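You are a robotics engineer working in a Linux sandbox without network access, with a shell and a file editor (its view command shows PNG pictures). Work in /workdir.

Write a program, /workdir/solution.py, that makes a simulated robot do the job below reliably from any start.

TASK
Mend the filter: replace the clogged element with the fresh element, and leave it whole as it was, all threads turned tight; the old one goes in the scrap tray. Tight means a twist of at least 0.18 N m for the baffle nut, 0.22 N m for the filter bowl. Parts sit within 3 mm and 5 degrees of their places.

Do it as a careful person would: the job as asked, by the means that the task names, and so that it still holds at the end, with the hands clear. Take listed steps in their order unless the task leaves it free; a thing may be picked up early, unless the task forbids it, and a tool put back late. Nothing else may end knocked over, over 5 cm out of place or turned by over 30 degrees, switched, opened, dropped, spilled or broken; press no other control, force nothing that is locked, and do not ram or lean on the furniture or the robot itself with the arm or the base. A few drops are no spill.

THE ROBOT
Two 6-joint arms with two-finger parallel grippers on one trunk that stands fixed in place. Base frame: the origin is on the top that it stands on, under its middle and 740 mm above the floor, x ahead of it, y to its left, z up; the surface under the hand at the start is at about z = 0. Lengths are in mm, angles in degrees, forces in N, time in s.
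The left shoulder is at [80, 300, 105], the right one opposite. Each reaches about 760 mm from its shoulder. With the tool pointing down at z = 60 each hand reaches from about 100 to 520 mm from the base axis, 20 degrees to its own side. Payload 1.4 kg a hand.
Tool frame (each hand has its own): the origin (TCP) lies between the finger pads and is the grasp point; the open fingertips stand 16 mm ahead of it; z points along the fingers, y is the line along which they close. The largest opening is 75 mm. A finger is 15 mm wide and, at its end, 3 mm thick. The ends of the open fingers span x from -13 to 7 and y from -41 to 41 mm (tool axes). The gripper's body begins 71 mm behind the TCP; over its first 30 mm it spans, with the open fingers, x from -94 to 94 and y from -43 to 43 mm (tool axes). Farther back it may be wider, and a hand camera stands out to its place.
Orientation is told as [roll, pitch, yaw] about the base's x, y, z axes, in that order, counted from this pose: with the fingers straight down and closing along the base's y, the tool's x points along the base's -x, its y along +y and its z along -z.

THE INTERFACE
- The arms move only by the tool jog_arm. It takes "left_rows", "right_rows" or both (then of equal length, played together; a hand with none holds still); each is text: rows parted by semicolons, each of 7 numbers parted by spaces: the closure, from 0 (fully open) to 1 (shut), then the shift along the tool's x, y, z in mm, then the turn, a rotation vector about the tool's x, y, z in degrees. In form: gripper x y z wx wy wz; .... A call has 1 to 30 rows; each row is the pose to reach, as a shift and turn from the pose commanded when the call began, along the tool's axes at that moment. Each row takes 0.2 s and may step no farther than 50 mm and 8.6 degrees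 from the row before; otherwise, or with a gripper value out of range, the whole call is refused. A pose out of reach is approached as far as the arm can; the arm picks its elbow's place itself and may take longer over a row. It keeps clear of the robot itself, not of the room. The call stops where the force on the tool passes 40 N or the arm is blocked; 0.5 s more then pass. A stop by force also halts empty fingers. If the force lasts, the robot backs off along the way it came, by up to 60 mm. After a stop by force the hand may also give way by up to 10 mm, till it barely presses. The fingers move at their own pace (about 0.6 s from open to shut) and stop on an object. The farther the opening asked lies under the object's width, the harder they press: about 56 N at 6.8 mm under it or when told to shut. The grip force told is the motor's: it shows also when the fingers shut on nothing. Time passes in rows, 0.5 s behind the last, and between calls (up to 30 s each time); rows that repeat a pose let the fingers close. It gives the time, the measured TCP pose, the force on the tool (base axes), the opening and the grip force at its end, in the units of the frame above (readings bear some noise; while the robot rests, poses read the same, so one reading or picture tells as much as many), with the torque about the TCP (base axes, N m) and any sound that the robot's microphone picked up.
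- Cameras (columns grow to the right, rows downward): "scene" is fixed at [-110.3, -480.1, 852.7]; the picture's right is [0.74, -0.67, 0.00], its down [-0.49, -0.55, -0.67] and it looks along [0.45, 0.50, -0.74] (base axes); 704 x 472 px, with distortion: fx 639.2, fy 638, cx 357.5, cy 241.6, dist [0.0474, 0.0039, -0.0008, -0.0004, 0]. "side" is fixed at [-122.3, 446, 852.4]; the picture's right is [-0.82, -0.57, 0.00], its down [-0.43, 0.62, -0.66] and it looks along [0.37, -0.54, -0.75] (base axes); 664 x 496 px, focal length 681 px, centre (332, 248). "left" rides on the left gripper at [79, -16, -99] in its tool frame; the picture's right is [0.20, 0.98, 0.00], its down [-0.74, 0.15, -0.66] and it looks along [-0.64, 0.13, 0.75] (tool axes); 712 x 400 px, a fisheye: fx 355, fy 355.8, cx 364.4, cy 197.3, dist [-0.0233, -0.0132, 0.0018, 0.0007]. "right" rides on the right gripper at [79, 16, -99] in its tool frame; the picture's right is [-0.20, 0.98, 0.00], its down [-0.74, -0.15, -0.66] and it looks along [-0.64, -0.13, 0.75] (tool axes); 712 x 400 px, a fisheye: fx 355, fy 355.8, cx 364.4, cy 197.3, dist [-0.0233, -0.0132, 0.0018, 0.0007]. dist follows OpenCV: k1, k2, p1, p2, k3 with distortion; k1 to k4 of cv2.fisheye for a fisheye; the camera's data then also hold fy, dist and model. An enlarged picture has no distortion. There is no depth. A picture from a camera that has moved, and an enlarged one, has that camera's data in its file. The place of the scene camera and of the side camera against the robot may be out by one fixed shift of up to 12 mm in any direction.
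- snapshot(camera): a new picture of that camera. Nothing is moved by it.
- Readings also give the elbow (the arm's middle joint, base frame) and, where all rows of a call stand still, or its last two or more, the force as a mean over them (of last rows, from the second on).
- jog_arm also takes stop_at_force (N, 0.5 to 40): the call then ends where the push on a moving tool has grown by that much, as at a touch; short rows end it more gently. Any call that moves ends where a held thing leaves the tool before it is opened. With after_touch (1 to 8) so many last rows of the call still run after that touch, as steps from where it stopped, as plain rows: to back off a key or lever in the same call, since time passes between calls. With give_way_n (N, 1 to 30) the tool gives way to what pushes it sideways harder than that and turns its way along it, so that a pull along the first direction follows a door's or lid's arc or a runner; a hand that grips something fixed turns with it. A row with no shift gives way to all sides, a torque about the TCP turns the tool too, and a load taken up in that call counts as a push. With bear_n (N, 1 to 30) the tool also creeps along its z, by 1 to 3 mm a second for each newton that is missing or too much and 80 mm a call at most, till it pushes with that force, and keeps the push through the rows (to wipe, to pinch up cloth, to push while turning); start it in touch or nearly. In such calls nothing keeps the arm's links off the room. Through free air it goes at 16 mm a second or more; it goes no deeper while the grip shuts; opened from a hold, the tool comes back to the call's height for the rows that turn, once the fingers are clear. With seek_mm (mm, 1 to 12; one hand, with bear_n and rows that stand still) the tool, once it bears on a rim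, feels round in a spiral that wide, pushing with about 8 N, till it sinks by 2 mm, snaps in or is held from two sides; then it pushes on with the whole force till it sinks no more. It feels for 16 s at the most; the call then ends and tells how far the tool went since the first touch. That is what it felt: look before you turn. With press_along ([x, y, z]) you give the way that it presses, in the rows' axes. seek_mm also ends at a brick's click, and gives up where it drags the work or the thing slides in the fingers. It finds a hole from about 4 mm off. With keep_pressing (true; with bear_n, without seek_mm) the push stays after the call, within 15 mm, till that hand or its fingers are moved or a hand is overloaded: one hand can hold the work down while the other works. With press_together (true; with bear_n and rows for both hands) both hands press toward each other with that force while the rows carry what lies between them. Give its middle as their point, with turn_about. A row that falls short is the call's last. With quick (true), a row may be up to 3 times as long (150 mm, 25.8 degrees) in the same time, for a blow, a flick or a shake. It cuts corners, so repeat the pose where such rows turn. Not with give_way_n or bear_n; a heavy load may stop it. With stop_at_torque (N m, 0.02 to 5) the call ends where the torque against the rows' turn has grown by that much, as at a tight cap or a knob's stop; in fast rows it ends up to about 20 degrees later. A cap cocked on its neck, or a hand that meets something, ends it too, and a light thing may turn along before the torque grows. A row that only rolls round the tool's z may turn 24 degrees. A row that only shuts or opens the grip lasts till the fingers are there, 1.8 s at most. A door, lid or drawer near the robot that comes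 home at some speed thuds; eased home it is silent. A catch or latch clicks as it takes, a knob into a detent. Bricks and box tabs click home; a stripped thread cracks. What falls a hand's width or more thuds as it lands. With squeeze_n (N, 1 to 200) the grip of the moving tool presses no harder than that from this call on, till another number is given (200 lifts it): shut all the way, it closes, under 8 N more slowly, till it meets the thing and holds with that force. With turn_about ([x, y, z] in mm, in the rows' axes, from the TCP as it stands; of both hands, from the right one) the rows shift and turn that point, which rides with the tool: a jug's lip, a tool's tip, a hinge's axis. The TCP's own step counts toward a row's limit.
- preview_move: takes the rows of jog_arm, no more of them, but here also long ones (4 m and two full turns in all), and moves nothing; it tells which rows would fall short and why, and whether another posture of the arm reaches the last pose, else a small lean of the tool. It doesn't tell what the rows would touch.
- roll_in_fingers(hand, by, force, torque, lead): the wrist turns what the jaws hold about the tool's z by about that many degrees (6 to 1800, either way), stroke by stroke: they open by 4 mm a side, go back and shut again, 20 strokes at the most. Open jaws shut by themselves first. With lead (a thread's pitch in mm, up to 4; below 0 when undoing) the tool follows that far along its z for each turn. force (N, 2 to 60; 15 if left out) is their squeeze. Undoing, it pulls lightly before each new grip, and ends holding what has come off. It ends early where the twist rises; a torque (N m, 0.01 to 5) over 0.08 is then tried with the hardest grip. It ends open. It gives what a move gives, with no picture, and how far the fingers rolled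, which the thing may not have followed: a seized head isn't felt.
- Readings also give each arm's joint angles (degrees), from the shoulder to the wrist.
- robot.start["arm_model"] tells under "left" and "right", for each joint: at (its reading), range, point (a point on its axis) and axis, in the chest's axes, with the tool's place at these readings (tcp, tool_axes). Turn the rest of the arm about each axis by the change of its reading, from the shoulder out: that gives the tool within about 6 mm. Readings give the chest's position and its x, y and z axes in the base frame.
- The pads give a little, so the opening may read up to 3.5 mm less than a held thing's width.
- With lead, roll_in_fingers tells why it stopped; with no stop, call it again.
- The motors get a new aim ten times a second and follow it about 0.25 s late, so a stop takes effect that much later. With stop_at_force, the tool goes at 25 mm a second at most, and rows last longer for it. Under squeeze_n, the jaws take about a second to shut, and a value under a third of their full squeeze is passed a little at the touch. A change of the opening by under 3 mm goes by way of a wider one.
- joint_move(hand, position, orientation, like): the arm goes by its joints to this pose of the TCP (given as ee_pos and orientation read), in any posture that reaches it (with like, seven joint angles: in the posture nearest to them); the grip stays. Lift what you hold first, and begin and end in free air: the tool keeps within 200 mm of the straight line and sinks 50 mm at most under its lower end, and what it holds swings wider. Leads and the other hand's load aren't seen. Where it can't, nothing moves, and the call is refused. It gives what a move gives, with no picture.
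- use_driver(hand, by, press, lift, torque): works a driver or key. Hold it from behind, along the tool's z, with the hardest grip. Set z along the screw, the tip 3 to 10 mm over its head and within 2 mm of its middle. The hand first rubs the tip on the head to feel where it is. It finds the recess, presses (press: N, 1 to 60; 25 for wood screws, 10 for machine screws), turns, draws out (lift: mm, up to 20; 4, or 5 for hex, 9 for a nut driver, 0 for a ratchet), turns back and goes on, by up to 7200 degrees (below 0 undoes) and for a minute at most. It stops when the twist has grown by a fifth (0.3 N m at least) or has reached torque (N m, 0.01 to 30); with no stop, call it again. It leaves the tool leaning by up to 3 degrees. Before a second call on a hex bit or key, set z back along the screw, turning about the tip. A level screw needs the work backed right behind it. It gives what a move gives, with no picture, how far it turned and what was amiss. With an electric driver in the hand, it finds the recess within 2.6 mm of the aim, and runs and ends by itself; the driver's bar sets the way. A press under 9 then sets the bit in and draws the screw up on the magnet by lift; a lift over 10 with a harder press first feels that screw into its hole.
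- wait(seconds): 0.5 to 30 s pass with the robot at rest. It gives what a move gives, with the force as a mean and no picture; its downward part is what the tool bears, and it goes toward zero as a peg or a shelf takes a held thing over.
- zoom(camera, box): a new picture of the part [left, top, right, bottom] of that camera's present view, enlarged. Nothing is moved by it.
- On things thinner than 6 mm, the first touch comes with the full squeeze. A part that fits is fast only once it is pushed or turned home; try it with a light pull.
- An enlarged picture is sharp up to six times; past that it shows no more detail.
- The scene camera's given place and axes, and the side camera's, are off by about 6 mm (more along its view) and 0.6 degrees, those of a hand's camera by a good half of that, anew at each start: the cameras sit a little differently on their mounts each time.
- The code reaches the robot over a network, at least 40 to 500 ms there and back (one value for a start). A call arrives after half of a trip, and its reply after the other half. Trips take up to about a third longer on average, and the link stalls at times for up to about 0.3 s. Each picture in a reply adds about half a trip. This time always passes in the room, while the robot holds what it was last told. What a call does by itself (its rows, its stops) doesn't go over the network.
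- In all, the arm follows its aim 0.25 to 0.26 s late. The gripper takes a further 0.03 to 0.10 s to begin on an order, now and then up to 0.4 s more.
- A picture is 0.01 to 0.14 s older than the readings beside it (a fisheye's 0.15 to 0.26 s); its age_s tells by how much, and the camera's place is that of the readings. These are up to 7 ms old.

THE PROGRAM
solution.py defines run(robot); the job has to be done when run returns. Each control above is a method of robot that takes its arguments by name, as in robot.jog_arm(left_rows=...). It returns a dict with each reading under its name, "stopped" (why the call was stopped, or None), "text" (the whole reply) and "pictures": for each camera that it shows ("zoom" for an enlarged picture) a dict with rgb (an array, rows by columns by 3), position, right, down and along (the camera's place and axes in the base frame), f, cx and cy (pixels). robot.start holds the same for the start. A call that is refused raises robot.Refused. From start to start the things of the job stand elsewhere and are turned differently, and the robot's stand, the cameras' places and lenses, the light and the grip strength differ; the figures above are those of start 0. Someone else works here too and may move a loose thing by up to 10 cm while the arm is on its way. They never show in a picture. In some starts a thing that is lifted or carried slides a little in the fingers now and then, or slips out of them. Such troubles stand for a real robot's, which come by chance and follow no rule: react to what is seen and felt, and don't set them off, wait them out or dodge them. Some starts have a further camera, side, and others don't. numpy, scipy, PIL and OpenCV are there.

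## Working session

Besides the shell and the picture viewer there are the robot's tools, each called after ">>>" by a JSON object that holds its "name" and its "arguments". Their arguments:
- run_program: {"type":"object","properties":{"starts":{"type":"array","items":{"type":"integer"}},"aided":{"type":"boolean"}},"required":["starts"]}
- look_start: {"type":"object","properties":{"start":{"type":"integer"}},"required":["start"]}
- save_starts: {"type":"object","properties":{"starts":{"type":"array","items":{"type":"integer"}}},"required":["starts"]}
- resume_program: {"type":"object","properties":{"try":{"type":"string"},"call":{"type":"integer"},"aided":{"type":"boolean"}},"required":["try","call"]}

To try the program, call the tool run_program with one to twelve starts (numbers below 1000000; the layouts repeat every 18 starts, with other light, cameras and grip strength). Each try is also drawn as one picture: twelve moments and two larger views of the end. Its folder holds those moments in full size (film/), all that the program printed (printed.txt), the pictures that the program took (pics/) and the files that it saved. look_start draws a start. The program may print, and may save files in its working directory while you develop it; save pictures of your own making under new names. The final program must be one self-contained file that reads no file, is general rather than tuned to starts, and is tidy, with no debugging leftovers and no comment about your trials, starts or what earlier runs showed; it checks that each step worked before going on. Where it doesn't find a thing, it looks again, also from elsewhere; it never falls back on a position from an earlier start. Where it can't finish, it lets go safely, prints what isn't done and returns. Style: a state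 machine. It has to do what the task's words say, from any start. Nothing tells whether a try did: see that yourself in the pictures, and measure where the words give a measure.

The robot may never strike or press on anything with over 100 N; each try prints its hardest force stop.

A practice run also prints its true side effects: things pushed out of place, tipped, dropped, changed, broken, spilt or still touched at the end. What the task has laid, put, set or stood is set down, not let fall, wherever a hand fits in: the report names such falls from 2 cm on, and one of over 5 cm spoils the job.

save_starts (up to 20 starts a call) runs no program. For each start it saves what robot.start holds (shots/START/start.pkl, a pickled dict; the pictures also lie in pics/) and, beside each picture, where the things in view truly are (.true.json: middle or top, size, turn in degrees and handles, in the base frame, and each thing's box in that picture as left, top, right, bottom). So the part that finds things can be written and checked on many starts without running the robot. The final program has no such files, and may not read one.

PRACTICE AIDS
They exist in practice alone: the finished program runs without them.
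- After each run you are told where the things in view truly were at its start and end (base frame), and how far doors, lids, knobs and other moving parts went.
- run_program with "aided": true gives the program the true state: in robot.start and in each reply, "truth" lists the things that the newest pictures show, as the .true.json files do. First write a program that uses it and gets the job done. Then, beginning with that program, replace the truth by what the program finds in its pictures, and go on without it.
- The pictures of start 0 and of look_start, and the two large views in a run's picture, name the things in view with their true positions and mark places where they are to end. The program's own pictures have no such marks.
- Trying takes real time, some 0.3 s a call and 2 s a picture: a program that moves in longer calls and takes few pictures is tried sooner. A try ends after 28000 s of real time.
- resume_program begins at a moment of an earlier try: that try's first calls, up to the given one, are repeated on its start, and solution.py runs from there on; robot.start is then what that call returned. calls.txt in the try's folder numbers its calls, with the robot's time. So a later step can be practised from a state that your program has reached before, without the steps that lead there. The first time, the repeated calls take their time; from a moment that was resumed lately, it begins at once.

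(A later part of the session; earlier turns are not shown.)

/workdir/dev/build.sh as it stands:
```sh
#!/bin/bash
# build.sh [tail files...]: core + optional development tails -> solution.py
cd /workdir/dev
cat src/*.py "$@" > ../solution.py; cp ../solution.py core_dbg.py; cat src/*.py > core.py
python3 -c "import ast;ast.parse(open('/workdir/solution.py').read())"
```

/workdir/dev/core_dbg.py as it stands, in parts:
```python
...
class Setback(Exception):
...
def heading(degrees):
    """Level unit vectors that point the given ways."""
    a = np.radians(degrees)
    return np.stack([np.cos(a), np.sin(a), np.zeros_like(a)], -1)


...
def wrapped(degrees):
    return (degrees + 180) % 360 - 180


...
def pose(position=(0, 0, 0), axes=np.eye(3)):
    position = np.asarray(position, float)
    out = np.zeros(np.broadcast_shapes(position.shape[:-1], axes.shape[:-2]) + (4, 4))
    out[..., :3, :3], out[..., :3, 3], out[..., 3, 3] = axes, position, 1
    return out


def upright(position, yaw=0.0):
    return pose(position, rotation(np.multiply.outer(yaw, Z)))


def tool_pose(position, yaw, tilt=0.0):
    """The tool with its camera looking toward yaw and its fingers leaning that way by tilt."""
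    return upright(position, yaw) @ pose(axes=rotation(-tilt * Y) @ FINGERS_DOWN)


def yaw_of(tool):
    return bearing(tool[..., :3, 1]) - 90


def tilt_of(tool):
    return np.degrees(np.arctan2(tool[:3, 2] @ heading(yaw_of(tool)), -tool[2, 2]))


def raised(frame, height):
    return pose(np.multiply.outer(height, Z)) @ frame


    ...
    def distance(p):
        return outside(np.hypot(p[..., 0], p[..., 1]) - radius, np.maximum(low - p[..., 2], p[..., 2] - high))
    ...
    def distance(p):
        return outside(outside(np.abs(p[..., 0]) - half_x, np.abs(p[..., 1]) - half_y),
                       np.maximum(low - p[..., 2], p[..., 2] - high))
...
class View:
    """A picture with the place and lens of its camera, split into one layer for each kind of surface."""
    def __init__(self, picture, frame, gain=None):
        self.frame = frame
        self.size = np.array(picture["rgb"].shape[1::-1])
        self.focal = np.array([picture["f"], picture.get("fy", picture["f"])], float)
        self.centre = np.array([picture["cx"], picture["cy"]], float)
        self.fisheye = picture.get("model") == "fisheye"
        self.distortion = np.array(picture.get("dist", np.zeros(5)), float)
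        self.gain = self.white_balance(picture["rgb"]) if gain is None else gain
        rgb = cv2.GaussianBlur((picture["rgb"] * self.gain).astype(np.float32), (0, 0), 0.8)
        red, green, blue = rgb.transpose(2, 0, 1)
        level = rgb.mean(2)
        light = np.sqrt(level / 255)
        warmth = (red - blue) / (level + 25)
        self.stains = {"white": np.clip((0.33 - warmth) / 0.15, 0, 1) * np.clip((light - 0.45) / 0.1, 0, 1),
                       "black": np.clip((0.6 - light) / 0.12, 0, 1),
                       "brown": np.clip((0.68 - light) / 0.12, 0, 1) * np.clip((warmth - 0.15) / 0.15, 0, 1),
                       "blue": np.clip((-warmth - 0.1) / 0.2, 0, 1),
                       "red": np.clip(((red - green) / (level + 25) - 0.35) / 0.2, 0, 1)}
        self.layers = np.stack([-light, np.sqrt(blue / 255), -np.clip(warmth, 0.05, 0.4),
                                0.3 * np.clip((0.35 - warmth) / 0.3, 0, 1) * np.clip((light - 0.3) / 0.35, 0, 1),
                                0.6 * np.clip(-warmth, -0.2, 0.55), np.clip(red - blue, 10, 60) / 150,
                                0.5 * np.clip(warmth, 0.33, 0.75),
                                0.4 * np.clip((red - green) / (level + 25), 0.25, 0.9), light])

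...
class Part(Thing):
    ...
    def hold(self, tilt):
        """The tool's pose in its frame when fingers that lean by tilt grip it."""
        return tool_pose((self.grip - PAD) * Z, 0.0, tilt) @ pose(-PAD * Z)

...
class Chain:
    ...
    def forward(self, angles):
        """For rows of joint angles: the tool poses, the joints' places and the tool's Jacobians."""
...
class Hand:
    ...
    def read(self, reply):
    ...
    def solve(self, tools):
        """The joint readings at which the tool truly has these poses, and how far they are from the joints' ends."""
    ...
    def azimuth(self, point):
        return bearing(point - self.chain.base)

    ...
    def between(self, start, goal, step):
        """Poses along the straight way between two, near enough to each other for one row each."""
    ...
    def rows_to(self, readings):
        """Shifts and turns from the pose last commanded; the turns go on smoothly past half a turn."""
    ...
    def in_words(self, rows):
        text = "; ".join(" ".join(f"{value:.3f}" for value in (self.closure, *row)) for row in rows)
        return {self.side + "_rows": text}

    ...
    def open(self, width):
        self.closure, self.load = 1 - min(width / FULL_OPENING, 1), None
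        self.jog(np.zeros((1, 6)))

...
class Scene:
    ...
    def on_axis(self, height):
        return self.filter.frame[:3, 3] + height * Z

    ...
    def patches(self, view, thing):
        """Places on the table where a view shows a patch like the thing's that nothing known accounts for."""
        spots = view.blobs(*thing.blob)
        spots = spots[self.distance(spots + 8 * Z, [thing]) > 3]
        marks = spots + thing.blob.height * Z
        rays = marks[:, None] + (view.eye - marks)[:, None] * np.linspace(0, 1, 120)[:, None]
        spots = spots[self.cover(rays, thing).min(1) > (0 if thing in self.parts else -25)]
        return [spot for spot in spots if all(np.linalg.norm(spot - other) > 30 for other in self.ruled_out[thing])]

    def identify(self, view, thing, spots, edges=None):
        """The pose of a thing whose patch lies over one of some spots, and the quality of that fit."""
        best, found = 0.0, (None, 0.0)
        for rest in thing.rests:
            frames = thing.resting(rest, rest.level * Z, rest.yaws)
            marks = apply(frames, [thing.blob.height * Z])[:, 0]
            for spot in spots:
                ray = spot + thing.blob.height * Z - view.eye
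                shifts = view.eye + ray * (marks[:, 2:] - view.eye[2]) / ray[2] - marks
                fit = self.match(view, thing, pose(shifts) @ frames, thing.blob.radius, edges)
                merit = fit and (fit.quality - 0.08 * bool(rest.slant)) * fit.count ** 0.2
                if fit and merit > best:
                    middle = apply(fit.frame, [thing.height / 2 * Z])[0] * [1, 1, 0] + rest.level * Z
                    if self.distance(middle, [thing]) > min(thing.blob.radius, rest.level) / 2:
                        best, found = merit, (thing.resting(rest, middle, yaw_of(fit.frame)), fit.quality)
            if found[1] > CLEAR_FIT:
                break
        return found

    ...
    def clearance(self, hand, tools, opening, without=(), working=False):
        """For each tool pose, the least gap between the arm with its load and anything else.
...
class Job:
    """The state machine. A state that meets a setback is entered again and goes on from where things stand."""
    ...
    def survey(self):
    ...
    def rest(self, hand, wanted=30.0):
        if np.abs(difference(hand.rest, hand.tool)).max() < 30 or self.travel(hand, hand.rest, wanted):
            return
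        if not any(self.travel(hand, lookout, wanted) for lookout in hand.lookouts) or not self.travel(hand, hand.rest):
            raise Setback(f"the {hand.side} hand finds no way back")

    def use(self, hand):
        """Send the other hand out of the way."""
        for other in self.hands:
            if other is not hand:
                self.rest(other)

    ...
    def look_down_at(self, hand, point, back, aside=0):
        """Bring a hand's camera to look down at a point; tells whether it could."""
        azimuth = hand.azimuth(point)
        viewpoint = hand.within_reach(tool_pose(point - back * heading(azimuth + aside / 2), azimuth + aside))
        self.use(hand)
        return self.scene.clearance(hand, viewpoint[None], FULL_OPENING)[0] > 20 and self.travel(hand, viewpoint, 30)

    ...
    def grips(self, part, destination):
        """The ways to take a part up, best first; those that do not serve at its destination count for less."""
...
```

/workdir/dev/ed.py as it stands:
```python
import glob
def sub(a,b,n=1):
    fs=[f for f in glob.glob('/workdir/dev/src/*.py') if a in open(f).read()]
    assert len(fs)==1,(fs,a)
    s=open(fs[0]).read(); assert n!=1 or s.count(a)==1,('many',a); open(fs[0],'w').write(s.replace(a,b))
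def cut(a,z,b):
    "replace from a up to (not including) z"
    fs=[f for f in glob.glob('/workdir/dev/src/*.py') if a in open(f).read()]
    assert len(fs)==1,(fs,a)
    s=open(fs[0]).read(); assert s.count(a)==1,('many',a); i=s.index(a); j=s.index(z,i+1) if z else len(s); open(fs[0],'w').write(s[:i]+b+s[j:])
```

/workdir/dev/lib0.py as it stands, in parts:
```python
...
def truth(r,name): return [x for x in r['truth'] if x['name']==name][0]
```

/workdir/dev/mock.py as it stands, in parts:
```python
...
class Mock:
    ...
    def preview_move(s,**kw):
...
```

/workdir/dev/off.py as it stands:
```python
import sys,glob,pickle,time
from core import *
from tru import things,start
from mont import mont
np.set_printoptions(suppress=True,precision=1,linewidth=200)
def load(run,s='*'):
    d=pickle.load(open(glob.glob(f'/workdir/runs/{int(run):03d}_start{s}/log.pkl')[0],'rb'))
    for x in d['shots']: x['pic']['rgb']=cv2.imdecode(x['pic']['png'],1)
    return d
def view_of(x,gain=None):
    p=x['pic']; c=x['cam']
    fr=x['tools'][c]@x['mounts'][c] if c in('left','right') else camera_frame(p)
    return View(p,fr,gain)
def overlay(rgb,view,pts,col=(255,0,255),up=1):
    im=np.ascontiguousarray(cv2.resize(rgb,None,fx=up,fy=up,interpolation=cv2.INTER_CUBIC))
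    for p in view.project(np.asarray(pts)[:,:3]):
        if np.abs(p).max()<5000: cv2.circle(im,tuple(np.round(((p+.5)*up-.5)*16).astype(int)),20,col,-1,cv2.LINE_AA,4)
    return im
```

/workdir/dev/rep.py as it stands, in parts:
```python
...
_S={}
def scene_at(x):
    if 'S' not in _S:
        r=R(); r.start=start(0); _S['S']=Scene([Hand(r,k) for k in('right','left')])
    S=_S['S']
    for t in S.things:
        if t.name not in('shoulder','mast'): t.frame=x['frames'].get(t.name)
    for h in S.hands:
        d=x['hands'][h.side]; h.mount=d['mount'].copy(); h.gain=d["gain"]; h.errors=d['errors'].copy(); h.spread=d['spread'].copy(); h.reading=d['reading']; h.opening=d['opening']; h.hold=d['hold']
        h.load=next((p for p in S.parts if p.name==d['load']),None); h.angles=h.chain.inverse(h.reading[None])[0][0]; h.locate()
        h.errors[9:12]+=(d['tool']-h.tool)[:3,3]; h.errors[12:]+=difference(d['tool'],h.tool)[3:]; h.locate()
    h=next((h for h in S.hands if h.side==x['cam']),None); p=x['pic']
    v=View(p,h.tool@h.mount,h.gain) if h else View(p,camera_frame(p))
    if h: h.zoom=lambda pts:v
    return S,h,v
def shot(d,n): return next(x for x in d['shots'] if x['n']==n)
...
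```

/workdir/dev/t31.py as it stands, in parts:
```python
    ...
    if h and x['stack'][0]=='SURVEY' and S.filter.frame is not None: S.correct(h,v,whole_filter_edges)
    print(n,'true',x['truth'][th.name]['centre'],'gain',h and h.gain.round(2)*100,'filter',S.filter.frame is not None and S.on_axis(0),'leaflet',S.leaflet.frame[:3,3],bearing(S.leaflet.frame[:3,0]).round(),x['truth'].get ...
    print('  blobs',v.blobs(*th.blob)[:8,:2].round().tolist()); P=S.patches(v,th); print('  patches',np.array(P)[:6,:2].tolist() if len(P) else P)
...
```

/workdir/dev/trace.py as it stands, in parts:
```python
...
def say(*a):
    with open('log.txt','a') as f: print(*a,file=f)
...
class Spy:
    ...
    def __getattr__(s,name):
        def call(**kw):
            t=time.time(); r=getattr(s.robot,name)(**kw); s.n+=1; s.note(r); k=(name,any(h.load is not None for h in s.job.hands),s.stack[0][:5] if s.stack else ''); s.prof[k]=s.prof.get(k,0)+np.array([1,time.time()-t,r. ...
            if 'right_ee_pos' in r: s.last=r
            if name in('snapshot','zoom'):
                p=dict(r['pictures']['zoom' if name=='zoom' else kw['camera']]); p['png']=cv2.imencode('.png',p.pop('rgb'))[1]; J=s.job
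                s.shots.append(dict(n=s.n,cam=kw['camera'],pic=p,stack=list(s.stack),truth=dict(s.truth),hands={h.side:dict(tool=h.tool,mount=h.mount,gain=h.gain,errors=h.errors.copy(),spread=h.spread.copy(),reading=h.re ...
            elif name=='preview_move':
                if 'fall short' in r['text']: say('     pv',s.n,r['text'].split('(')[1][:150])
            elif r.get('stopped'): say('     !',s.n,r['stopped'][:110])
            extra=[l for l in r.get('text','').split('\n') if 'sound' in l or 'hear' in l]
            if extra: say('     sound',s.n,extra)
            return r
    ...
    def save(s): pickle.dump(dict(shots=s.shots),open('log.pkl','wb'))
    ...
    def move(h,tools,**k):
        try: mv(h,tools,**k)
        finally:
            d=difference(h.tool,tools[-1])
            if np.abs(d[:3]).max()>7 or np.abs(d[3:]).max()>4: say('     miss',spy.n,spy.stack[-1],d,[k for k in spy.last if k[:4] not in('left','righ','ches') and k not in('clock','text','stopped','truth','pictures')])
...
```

```bash
cd /workdir/dev; sed -i 's/v=View(p,h.tool@h.mount,h.gain) if h else/v=View(p,h.tool@h.mount,None if p.get("model")=="fisheye" else gain_of(x,h)) if h else/' rep.py; python3 - <<'E'
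s=open('rep.py').read()
s=s.replace("def scene_at(x):","""_load=load
def load(run,s='*'):
    d=_load(run,s)
    for x in d['shots']: x['log']=d
    return d
def gain_of(x,h):
    d=x['log']; k='gain'+h.side
    if k not in d: d[k]=np.median([View(y['pic'],y['hands'][h.side]['tool']@y['hands'][h.side]['mount']).gain for y in d['shots'] if y['cam']==h.side and y['pic'].get('model')=='fisheye'][:3],0)
    return d[k]
def scene_at(x):""").replace("""h.gain=d["gain"];""","")
open('rep.py','w').write(s)
s=open('t31.py').read().replace("h and h.gain.round(2)*100","v.gain.round(2)*100"); open('t31.py','w').write(s)
s=open('trace.py').read().replace("gain=h.gain,",""); open('trace.py','w').write(s)
E
python3 t31.py 30 67 '[82]' | cut -c1-400; cp ../pics/a.png ../pics/b.png; python3 t31.py 30 71 '[18,21]' | cut -c1-400; python3 -c "
from PIL import Image
a,b=Image.open('/workdir/pics/a.png'),Image.open('/workdir/pics/b.png'); c=Image.new('RGB',(1280,a.height+b.height)); c.paste(a,(0,0)); c.paste(b,(0,a.height)); c.save('/workdir/pics/a.png')"
```

```text
82 true [163.0, -80.0, 20.0] gain [96. 92. 86.] filter [ 285.3 -113.9    0. ] leaflet [ 630.  -187.2    0. ] 5.0 [626.0, -180.0, 133.0]
  blobs [[559.0, 36.0], [559.0, 96.0], [526.0, -339.0], [373.0, 84.0], [322.0, 3.0], [418.0, 57.0], [517.0, -207.0], [319.0, -117.0]]
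  patches [[526.0, -339.0], [517.0, -207.0], [514.0, -138.0], [184.0, -93.0], [202.0, -123.0], [559.0, 330.0]]
  -> 0.7407407407407407 (array([ 543.8, -334.2,   15. ]), np.float64(89.99999999999999))
  fits [([171.0, -77.0, 20.0], 0, np.float64(1.0), 15), ([544.0, -334.0, 14.0], 90, np.float64(0.74), 40), ([544.0, -334.0, 14.0], 90, np.float64(0.71), 39), ([544.0, -334.0, 14.0], 90, np.float64(0.71), 39), ([166.0, -82.0, 16.0], 90, np.float64(0.73), 11), ([166.0, -82.0, 16.0], 90, np.float64(0.73), 11), ([166.0, -85.0, 15.0], 90, np.float64(0.72), 13)]
18 true [137.0, -254.0, 20.0] gain [145. 134. 128.] filter [271.8 -62.4   0. ] leaflet [ 618.  -100.8    0. ] -5.0 [606.0, -99.0, 133.0]
  blobs [[28.0, -54.0], [496.0, -108.0], [445.0, 291.0], [403.0, 201.0], [520.0, 93.0], [37.0, 165.0], [505.0, 24.0], [442.0, 438.0]]
  patches [[28.0, -54.0], [496.0, -108.0], [37.0, 165.0], [64.0, 165.0], [496.0, -261.0], [493.0, -282.0]]
  -> 0.0 False
  fits [([8.0, -39.0, 21.0], 0, np.float64(0.47), 9), ([8.0, -39.0, 21.0], 0, np.float64(0.47), 9), ([8.0, -39.0, 21.0], 0, np.float64(0.47), 9), ([18.0, -39.0, 15.0], 90, np.float64(0.47), 16), ([18.0, -39.0, 15.0], 90, np.float64(0.47), 16), ([18.0, -39.0, 15.0], 90, np.float64(0.5), 17)]
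21 true [137.0, -254.0, 20.0] gain [146. 135. 128.] filter [271.8 -62.4   0. ] leaflet [ 618.  -100.8    0. ] -5.0 [606.0, -99.0, 133.0]
  blobs [[490.0, -279.0], [559.0, -222.0], [394.0, 162.0], [262.0, -60.0], [541.0, -33.0], [529.0, -138.0], [496.0, -228.0], [355.0, 150.0]]
  patches [[490.0, -279.0], [496.0, -228.0], [496.0, -156.0], [505.0, 69.0], [559.0, 132.0], [196.0, -105.0]]
  -> 0.7037037037037037 (array([ 507.3, -239.3,   15. ]), np.float64(89.99999999999999))
  fits [([505.0, -280.0, 14.0], 90, np.float64(0.51), 27), ([505.0, -280.0, 14.0], 90, np.float64(0.51), 27), ([505.0, -280.0, 13.0], 90, np.float64(0.58), 36), ([507.0, -239.0, 13.0], 90, np.float64(0.7), 38), ([507.0, -239.0, 13.0], 90, np.float64(0.7), 38), ([507.0, -239.0, 13.0], 90, np.float64(0.7), 38), ([511.0, -166.0, 14.0], 90, np.float64(0.53), 31), ([511.0, -166.0, 14.0], 90, np.float64
```

View /workdir/pics/a.png

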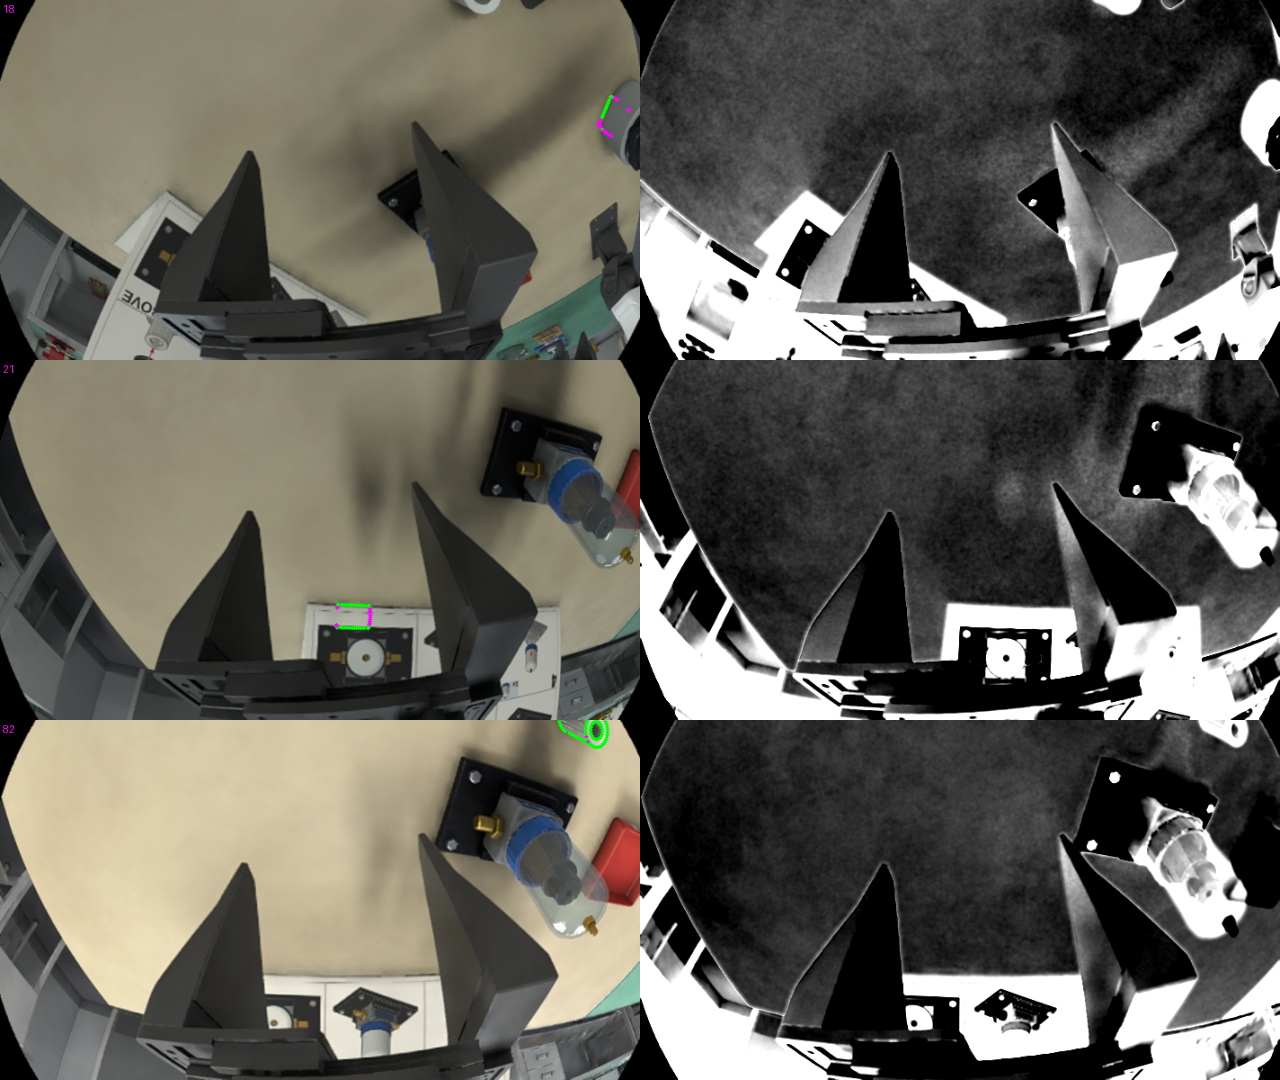

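```bash
cd /workdir/dev; python3 - <<'E'
from ed import *
sub("np.clip((0.33 - warmth) / 0.15, 0, 1) * np.clip((light - 0.45)","np.clip((0.28 - warmth) / 0.13, 0, 1) * np.clip((light - 0.45)")
sub("spots = spots[self.distance(spots + 8 * Z, [thing]) > 3]","spots = spots[(self.distance(spots + 15 * Z, [thing]) > 5) & (self.leaflet.distance(spots + 15 * Z) > 18)]")
sub("if self.distance(middle, [thing]) > min(thing.blob.radius, rest.level) / 2:","if self.distance(middle, [thing]) > rest.level / 3 and self.leaflet.distance(middle) > 22:")
E
./build.sh; cat mock.py | head -70; python3 - <<'E'
from rep import *
d=load('030',71); x=shot(d,222); S,h,v=scene_at(x)
print('fresh',S.fresh.middle,'bowl',S.bowl.middle,'nut',S.nut.middle,'filter',S.on_axis(0),[hh.errors[:9] for hh in S.hands])
J=Job.__new__(Job); J.hands=S.hands; J.scene=S; J.failures=Counter()
for p in S.parts: p.mounted=False
def ls():
    for s in J.grips(S.fresh,S.on_axis(50))[:14]:
        t=s.frame@s.hold; print('  ',s.hand.side,'%.1f'%s.merit,'tilt %.0f aside %.0f'%(tilt_of(s.hold),wrapped(yaw_of(t)-s.hand.azimuth(t[:3,3]))),s.hand.solve(t[None])[0][0])
ls(); S.bowl.frame=None; print('no bowl'); ls()
E
grep -m3 -n "preview" /workdir/runs/030_start71/calls.txt | cut -c1-300; sed -n '223,225p' /workdir/runs/030_start71/calls.txt | cut -c1-500
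```

```text
import sys,time
from off import *
import core
class Ref(Exception): pass
class Mock:
    Refused=Ref
    def __init__(s,n):
        s.start=start(n); s.r={k:v for k,v in s.start.items() if k not in('pictures','arm_model')}; s.r['stopped']=None; s.t=0; s.n=0; s.worst=[]
    def preview_move(s,**kw):
        side='left' if 'left_rows' in kw else 'right'; h=[h for h in s.job.hands if h.side==side][0]; s.pv=getattr(s,'pv',0)+1
        rows=np.array([[float(v) for v in r.split()] for r in kw[side+'_rows'].split(';')]); assert len(rows)<=30
        B=h.reading@pose(rows[:,1:4],rotation(rows[:,4:])); JO=h.chain.forward(h.chain.inverse(B)[0])[1]; m=-1 if side=='left' else 1
        def seg(p,a,b):
            d=b-a; t=np.clip(((p-a)*d).sum(-1)/(d*d).sum(-1),0,1); return np.linalg.norm(p-a-t[...,None]*d,axis=-1)
        P=apply(B,[[-11,34,-11],[-11,-34,-11],[-8,46,-64],[-8,-46,-64],[83,18*m,-139]])
        g=np.minimum.reduce([seg(P,JO[:,None,1],JO[:,None,2])+17]+[seg(P,o.chain.base,o.chain.base+Z*(38 if o is h else 200)) for o in s.job.hands]).min(1)-83
        return dict(text='ok' if g.min()>0 else 'fall short'+(' no clear posture' if g[-1]<0 else ''))
    def jog_arm(s,**kw):
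        side='left' if 'left_rows' in kw else 'right'; h=[h for h in s.job.hands if h.side==side][0]
        rows=np.array([[float(v) for v in r.split()] for r in kw[side+'_rows'].split(';')]); assert len(rows)<=30
        P=np.concatenate([np.eye(4)[None],pose(rows[:,1:4],rotation(rows[:,4:]))]); d=difference(P[1:],P[:-1])
        k=3 if kw.get('quick') else 1
        if np.linalg.norm(d[:,:3],axis=1).max()>50*k or np.linalg.norm(d[:,3:],axis=1).max()>8.6*k: raise Ref('row too long %s'%np.linalg.norm(d[:,3:],axis=1).round(1))
        T=h.reading@P[-1]; s.t+=0.2*len(rows)+0.9; s.n+=1; r=s.r; r['stopped']=None
        q,ok=h.chain.inverse(h.reading@P[1:])
        if not ok.all() or (q<h.chain.limits[:,0]).any() or (q>h.chain.limits[:,1]).any(): print('   LIMIT',side,s.state,q.min(0).round(),q.max(0).round())
        if 'bear_n' in kw and not rows[:,1:].any(): T=raised(T,-4)
        if 'stop_at_torque' in kw and h.load.backed_off<100: r['stopped']='torque'
        r[side+'_moment']=[0,0,r[side+'_moment'][2]+0.1 if len(rows)==4 else 0]
        r[side+'_ee_pos']=T[:3,3]; r[side+'_orientation']=Rotation.from_matrix(T[:3,:3]@FINGERS_DOWN).as_euler('xyz',degrees=True)
        if rows[0,0]>0.99:
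            if r[side+'_gripper_width']!=getattr(h,'w',None):
                tcp=h.tool[:3,3]; p=min([p for p in s.job.scene.parts if p.frame is not None],key=lambda p:np.linalg.norm(p.frame[:3,3]+p.grip*Z-tcp)); h.w=r[side+'_gripper_width']=p.width
        else: r[side+'_gripper_width']=75*(1-rows[0,0])
        return dict(r)
def go(n,seed=0,verbose=False):
    m=Mock(n); J=m.job=Job(m); S=J.scene; T=things(n); rng=np.random.default_rng(seed)
    g=lambda k,yaw=0:upright([*T[k]['centre'][:2],0],yaw)
    S.leaflet.frame=g('leaflet',T['leaflet']['yaw']+90); notes=[]
    def look_round(h):
        J.use(h)
        for l in h.lookouts[::-1]+h.lookouts: J.travel(h,l,40)
        S.filter.frame=g('filter bowl'); S.tray.frame=g('scrap tray'); S.fresh.frame=g('fresh element')
        for p in S.assembly()[1:]: S.mount(p)
        if seed: h.errors[:9]=rng.normal(size=9)*[*[1.7]*6,5,5,3]; h.locate()
        return []
    J.look_round=look_round; J.take_bearings=lambda *a:True; J.look_at=lambda *a:True; J.sits_on_filter=lambda *a:True; S.gauge=lambda h:True
    J.comes_up=lambda h: m.state.startswith('REM') and h.load.backed_off>=360*6/h.load.thread.pitch
    for k,f in list(J.states.items()):
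        def w(k=k,f=f): m.state=k.name; return f()
        J.states[k]=w
    cg=J.reach_for
    def choose(p,*a):
        st=cg(p,*a); h=st.hand; notes.append('%s:%s%.0f/%.0f m%.0f'%(p.name.split()[p.name[0] in'fb' and p.name[1]!='r'][:3],h.side[0],tilt_of(st.hold),wrapped(bearing(st.frame[:3,0])-h.azimuth(st.frame[:3,3])),st.merit)); return st
    J.reach_for=choose; rt=S.route
    def route(h,*a):
        t=rt(h,*a)
        if t is not None: c=S.clearance(h,t,h.opening); m.worst.append((round(c.min()),m.state,h.side[0]))
        return t
    S.route=route
    t=time.time(); J.run(); print(n,' | '.join(notes),'calls',m.n,'pv',m.pv,'t %.0f'%m.t,'cpu %.0f'%(time.time()-t),sorted(m.worst)[:3],'park',[p.frame[:2,3].round() for p in()])
if __name__=='__main__':
    for n in eval(sys.argv[1]): go(n,int(sys.argv[2]) if len(sys.argv)>2 else 0)
fresh [ 135.8 -267.4   20. ] bowl [ 281.7 -254.5   47.8] nut [130.5 -92.2  10.7] filter [271.8 -62.4   0. ] [array([  1.2,   0.5,  -0.4,  -1.3,  -1. ,   1.1,  -8. , -12.6,   0.7]), array([ -2.3,   1.8,  -1.4,   2.1,   1.3,  -0.7, -19.9,  -7.3,   2.2])]
   left 3.6 tilt 42 aside -51 [ 75.2  53.6  51.5  47.9  53.5 -50.9]
   left 0.3 tilt 42 aside -40 [ 76.2  47.5  63.4  35.7  58.6 -39.3]
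   left -3.5 tilt 42 aside -30 [ 77.4  43.5  71.3  27.   64.8 -28.8]
   left -6.1 tilt 35 aside -40 [ 77.8  53.7  49.3  48.9  64.  -40.4]
no bowl
   left 3.6 tilt 42 aside -51 [ 75.2  53.6  51.5  47.9  53.5 -50.9]
   left 0.3 tilt 42 aside -40 [ 76.2  47.5  63.4  35.7  58.6 -39.3]
   right -3.2 tilt -35 aside 0 [ 24.3  12.7 130.6  72.8  89.9   0.6]
   right -3.2 tilt -35 aside 9 [ 30.2  12.7 130.6  72.8  92.2  -2.8]
   left -3.5 tilt 42 aside -30 [ 77.4  43.5  71.3  27.   64.8 -28.8]
   right -4.8 tilt -35 aside -9 [ 18.4  12.4 131.   72.6  87.5   3.9]
   left -6.1 tilt 35 aside -40 [ 77.8  53.7  49.3  48.9  64.  -40.4]
1:1 6.1 s preview_move
3:3 10.5 s preview_move
5:5 15.0 s preview_move
223 410.5 s preview_move
224 410.8 s preview_move
225 411.0 s preview_move
```

```bash
cd /workdir/dev; cat > e16.py <<'E'

def probe(J):
    S=J.scene; J.survey(); R,L=J.hands; p=S.fresh
    J.use(R); J.look_down_at(R,p.middle+np.array([90,0,110.]),0,0); 
    for h in J.hands: J.rest(h)
    t=J.robot.truth['fresh element']['centre']; foot=S.on_axis(0)+(np.array(t)-J.robot.F)*[1,1,0]
    say('limits',R.chain.limits.tolist(),'foot',foot,p.middle,'base',R.chain.base+R.errors[6:9])
    def table(h,tilts,asides):
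        say(h.side,'asides',asides)
        for tilt in tilts:
            row=[]
            for a in asides:
                tg=upright(foot,h.azimuth(foot)+a)@p.hold(tilt); q,slack=h.solve(tg[None]); c=S.clearance(h,tg[None],55,[p])[0]
                if slack[0]<-5: row.append('   .    '); continue
                out=heading(R.azimuth(foot)); way=np.array([pose(70*out+70*Z)@tg,raised(tg,45),tg])
                x=J.robot.robot.preview_move(**h.in_words(h.rows_to(h.chain.forward(h.solve(way)[0])[0])))['text']
                k='ok' if 'fall short' not in x else 'r'+x.split('row ')[1][0]+('B' if 'body' in x else 'O' if 'other arm' in x else 'S' if 'itself' in x else '?')+('n' if 'no clear' in x else '')
                if '?' in k: say(x[:300])
                row.append('%4s%3.0f/%-2.0f'%(k,min(c,99),min(slack[0],99)))
            say('%4d'%tilt,' '.join(row))
    table(R,(-55,-45,-35,-25,-15,0),range(-90,91,15))
    table(L,(35,42,50,58),range(-75,31,15))
    J.move(R,R.between(R.tool,tool_pose(R.chain.base+200*heading(-100)+145*Z,-100),18))
    table(L,(35,42,50,58),range(-75,31,15))
Job.run=probe
E
./build.sh trace.py e16.py
```

```text
(no output)
```

>>> {"name": "run_program", "arguments": {"starts": [71,35], "aided": true}}

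```text
start 71: the program ran to its end; ended at 129 s after 200 calls; force stops 0; side effects: none; picture: runs/031_start71/film.png
truly, at the start (base frame, mm): fresh element middle [137.0, -254.0, 20.0], turned -75.0 degrees; baffle nut middle [280.0, -60.0, 99.0], turned -90.0 degrees; filter bowl middle [280.0, -60.0, 99.0], turned -90.0 degrees; clogged element middle [280.0, -60.0, 70.0], turned -90.0 degrees; scrap tray top [290.0, 160.0, 4.0], turned -90.0 degrees; scrap tray middle [290.0, 160.0, 13.0], turned -90.0 degrees; leaflet middle [606.0, -99.0, 133.0], turned -96.0 degrees
truly, at the end (base frame, mm): fresh element middle [137.0, -254.0, 20.0], turned -75.0 degrees; baffle nut middle [280.0, -60.0, 99.0], turned -90.0 degrees; filter bowl middle [280.0, -60.0, 99.0], turned -90.0 degrees; clogged element middle [280.0, -60.0, 70.0], turned -90.0 degrees; scrap tray top [290.0, 160.0, 4.0], turned -90.0 degrees; scrap tray middle [290.0, 160.0, 13.0], turned -90.0 degrees

start 35: the program ran to its end; ended at 163 s after 200 calls; force stops 0; side effects: none; picture: runs/031_start35/film.png
truly, at the start (base frame, mm): fresh element middle [137.0, -254.0, 20.0], turned -75.0 degrees; baffle nut middle [280.0, -60.0, 99.0], turned -90.0 degrees; filter bowl middle [280.0, -60.0, 99.0], turned -90.0 degrees; clogged element middle [280.0, -60.0, 70.0], turned -90.0 degrees; scrap tray top [290.0, 160.0, 4.0], turned -90.0 degrees; scrap tray middle [290.0, 160.0, 13.0], turned -90.0 degrees; leaflet middle [606.0, -99.0, 133.0], turned -96.0 degrees
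truly, at the end (base frame, mm): fresh element middle [137.0, -254.0, 20.0], turned -75.0 degrees; baffle nut middle [280.0, -60.0, 99.0], turned -90.0 degrees; filter bowl middle [280.0, -60.0, 99.0], turned -90.0 degrees; clogged element middle [280.0, -60.0, 70.0], turned -90.0 degrees; scrap tray top [290.0, 160.0, 4.0], turned -90.0 degrees; scrap tray middle [290.0, 160.0, 13.0], turned -90.0 degrees
```

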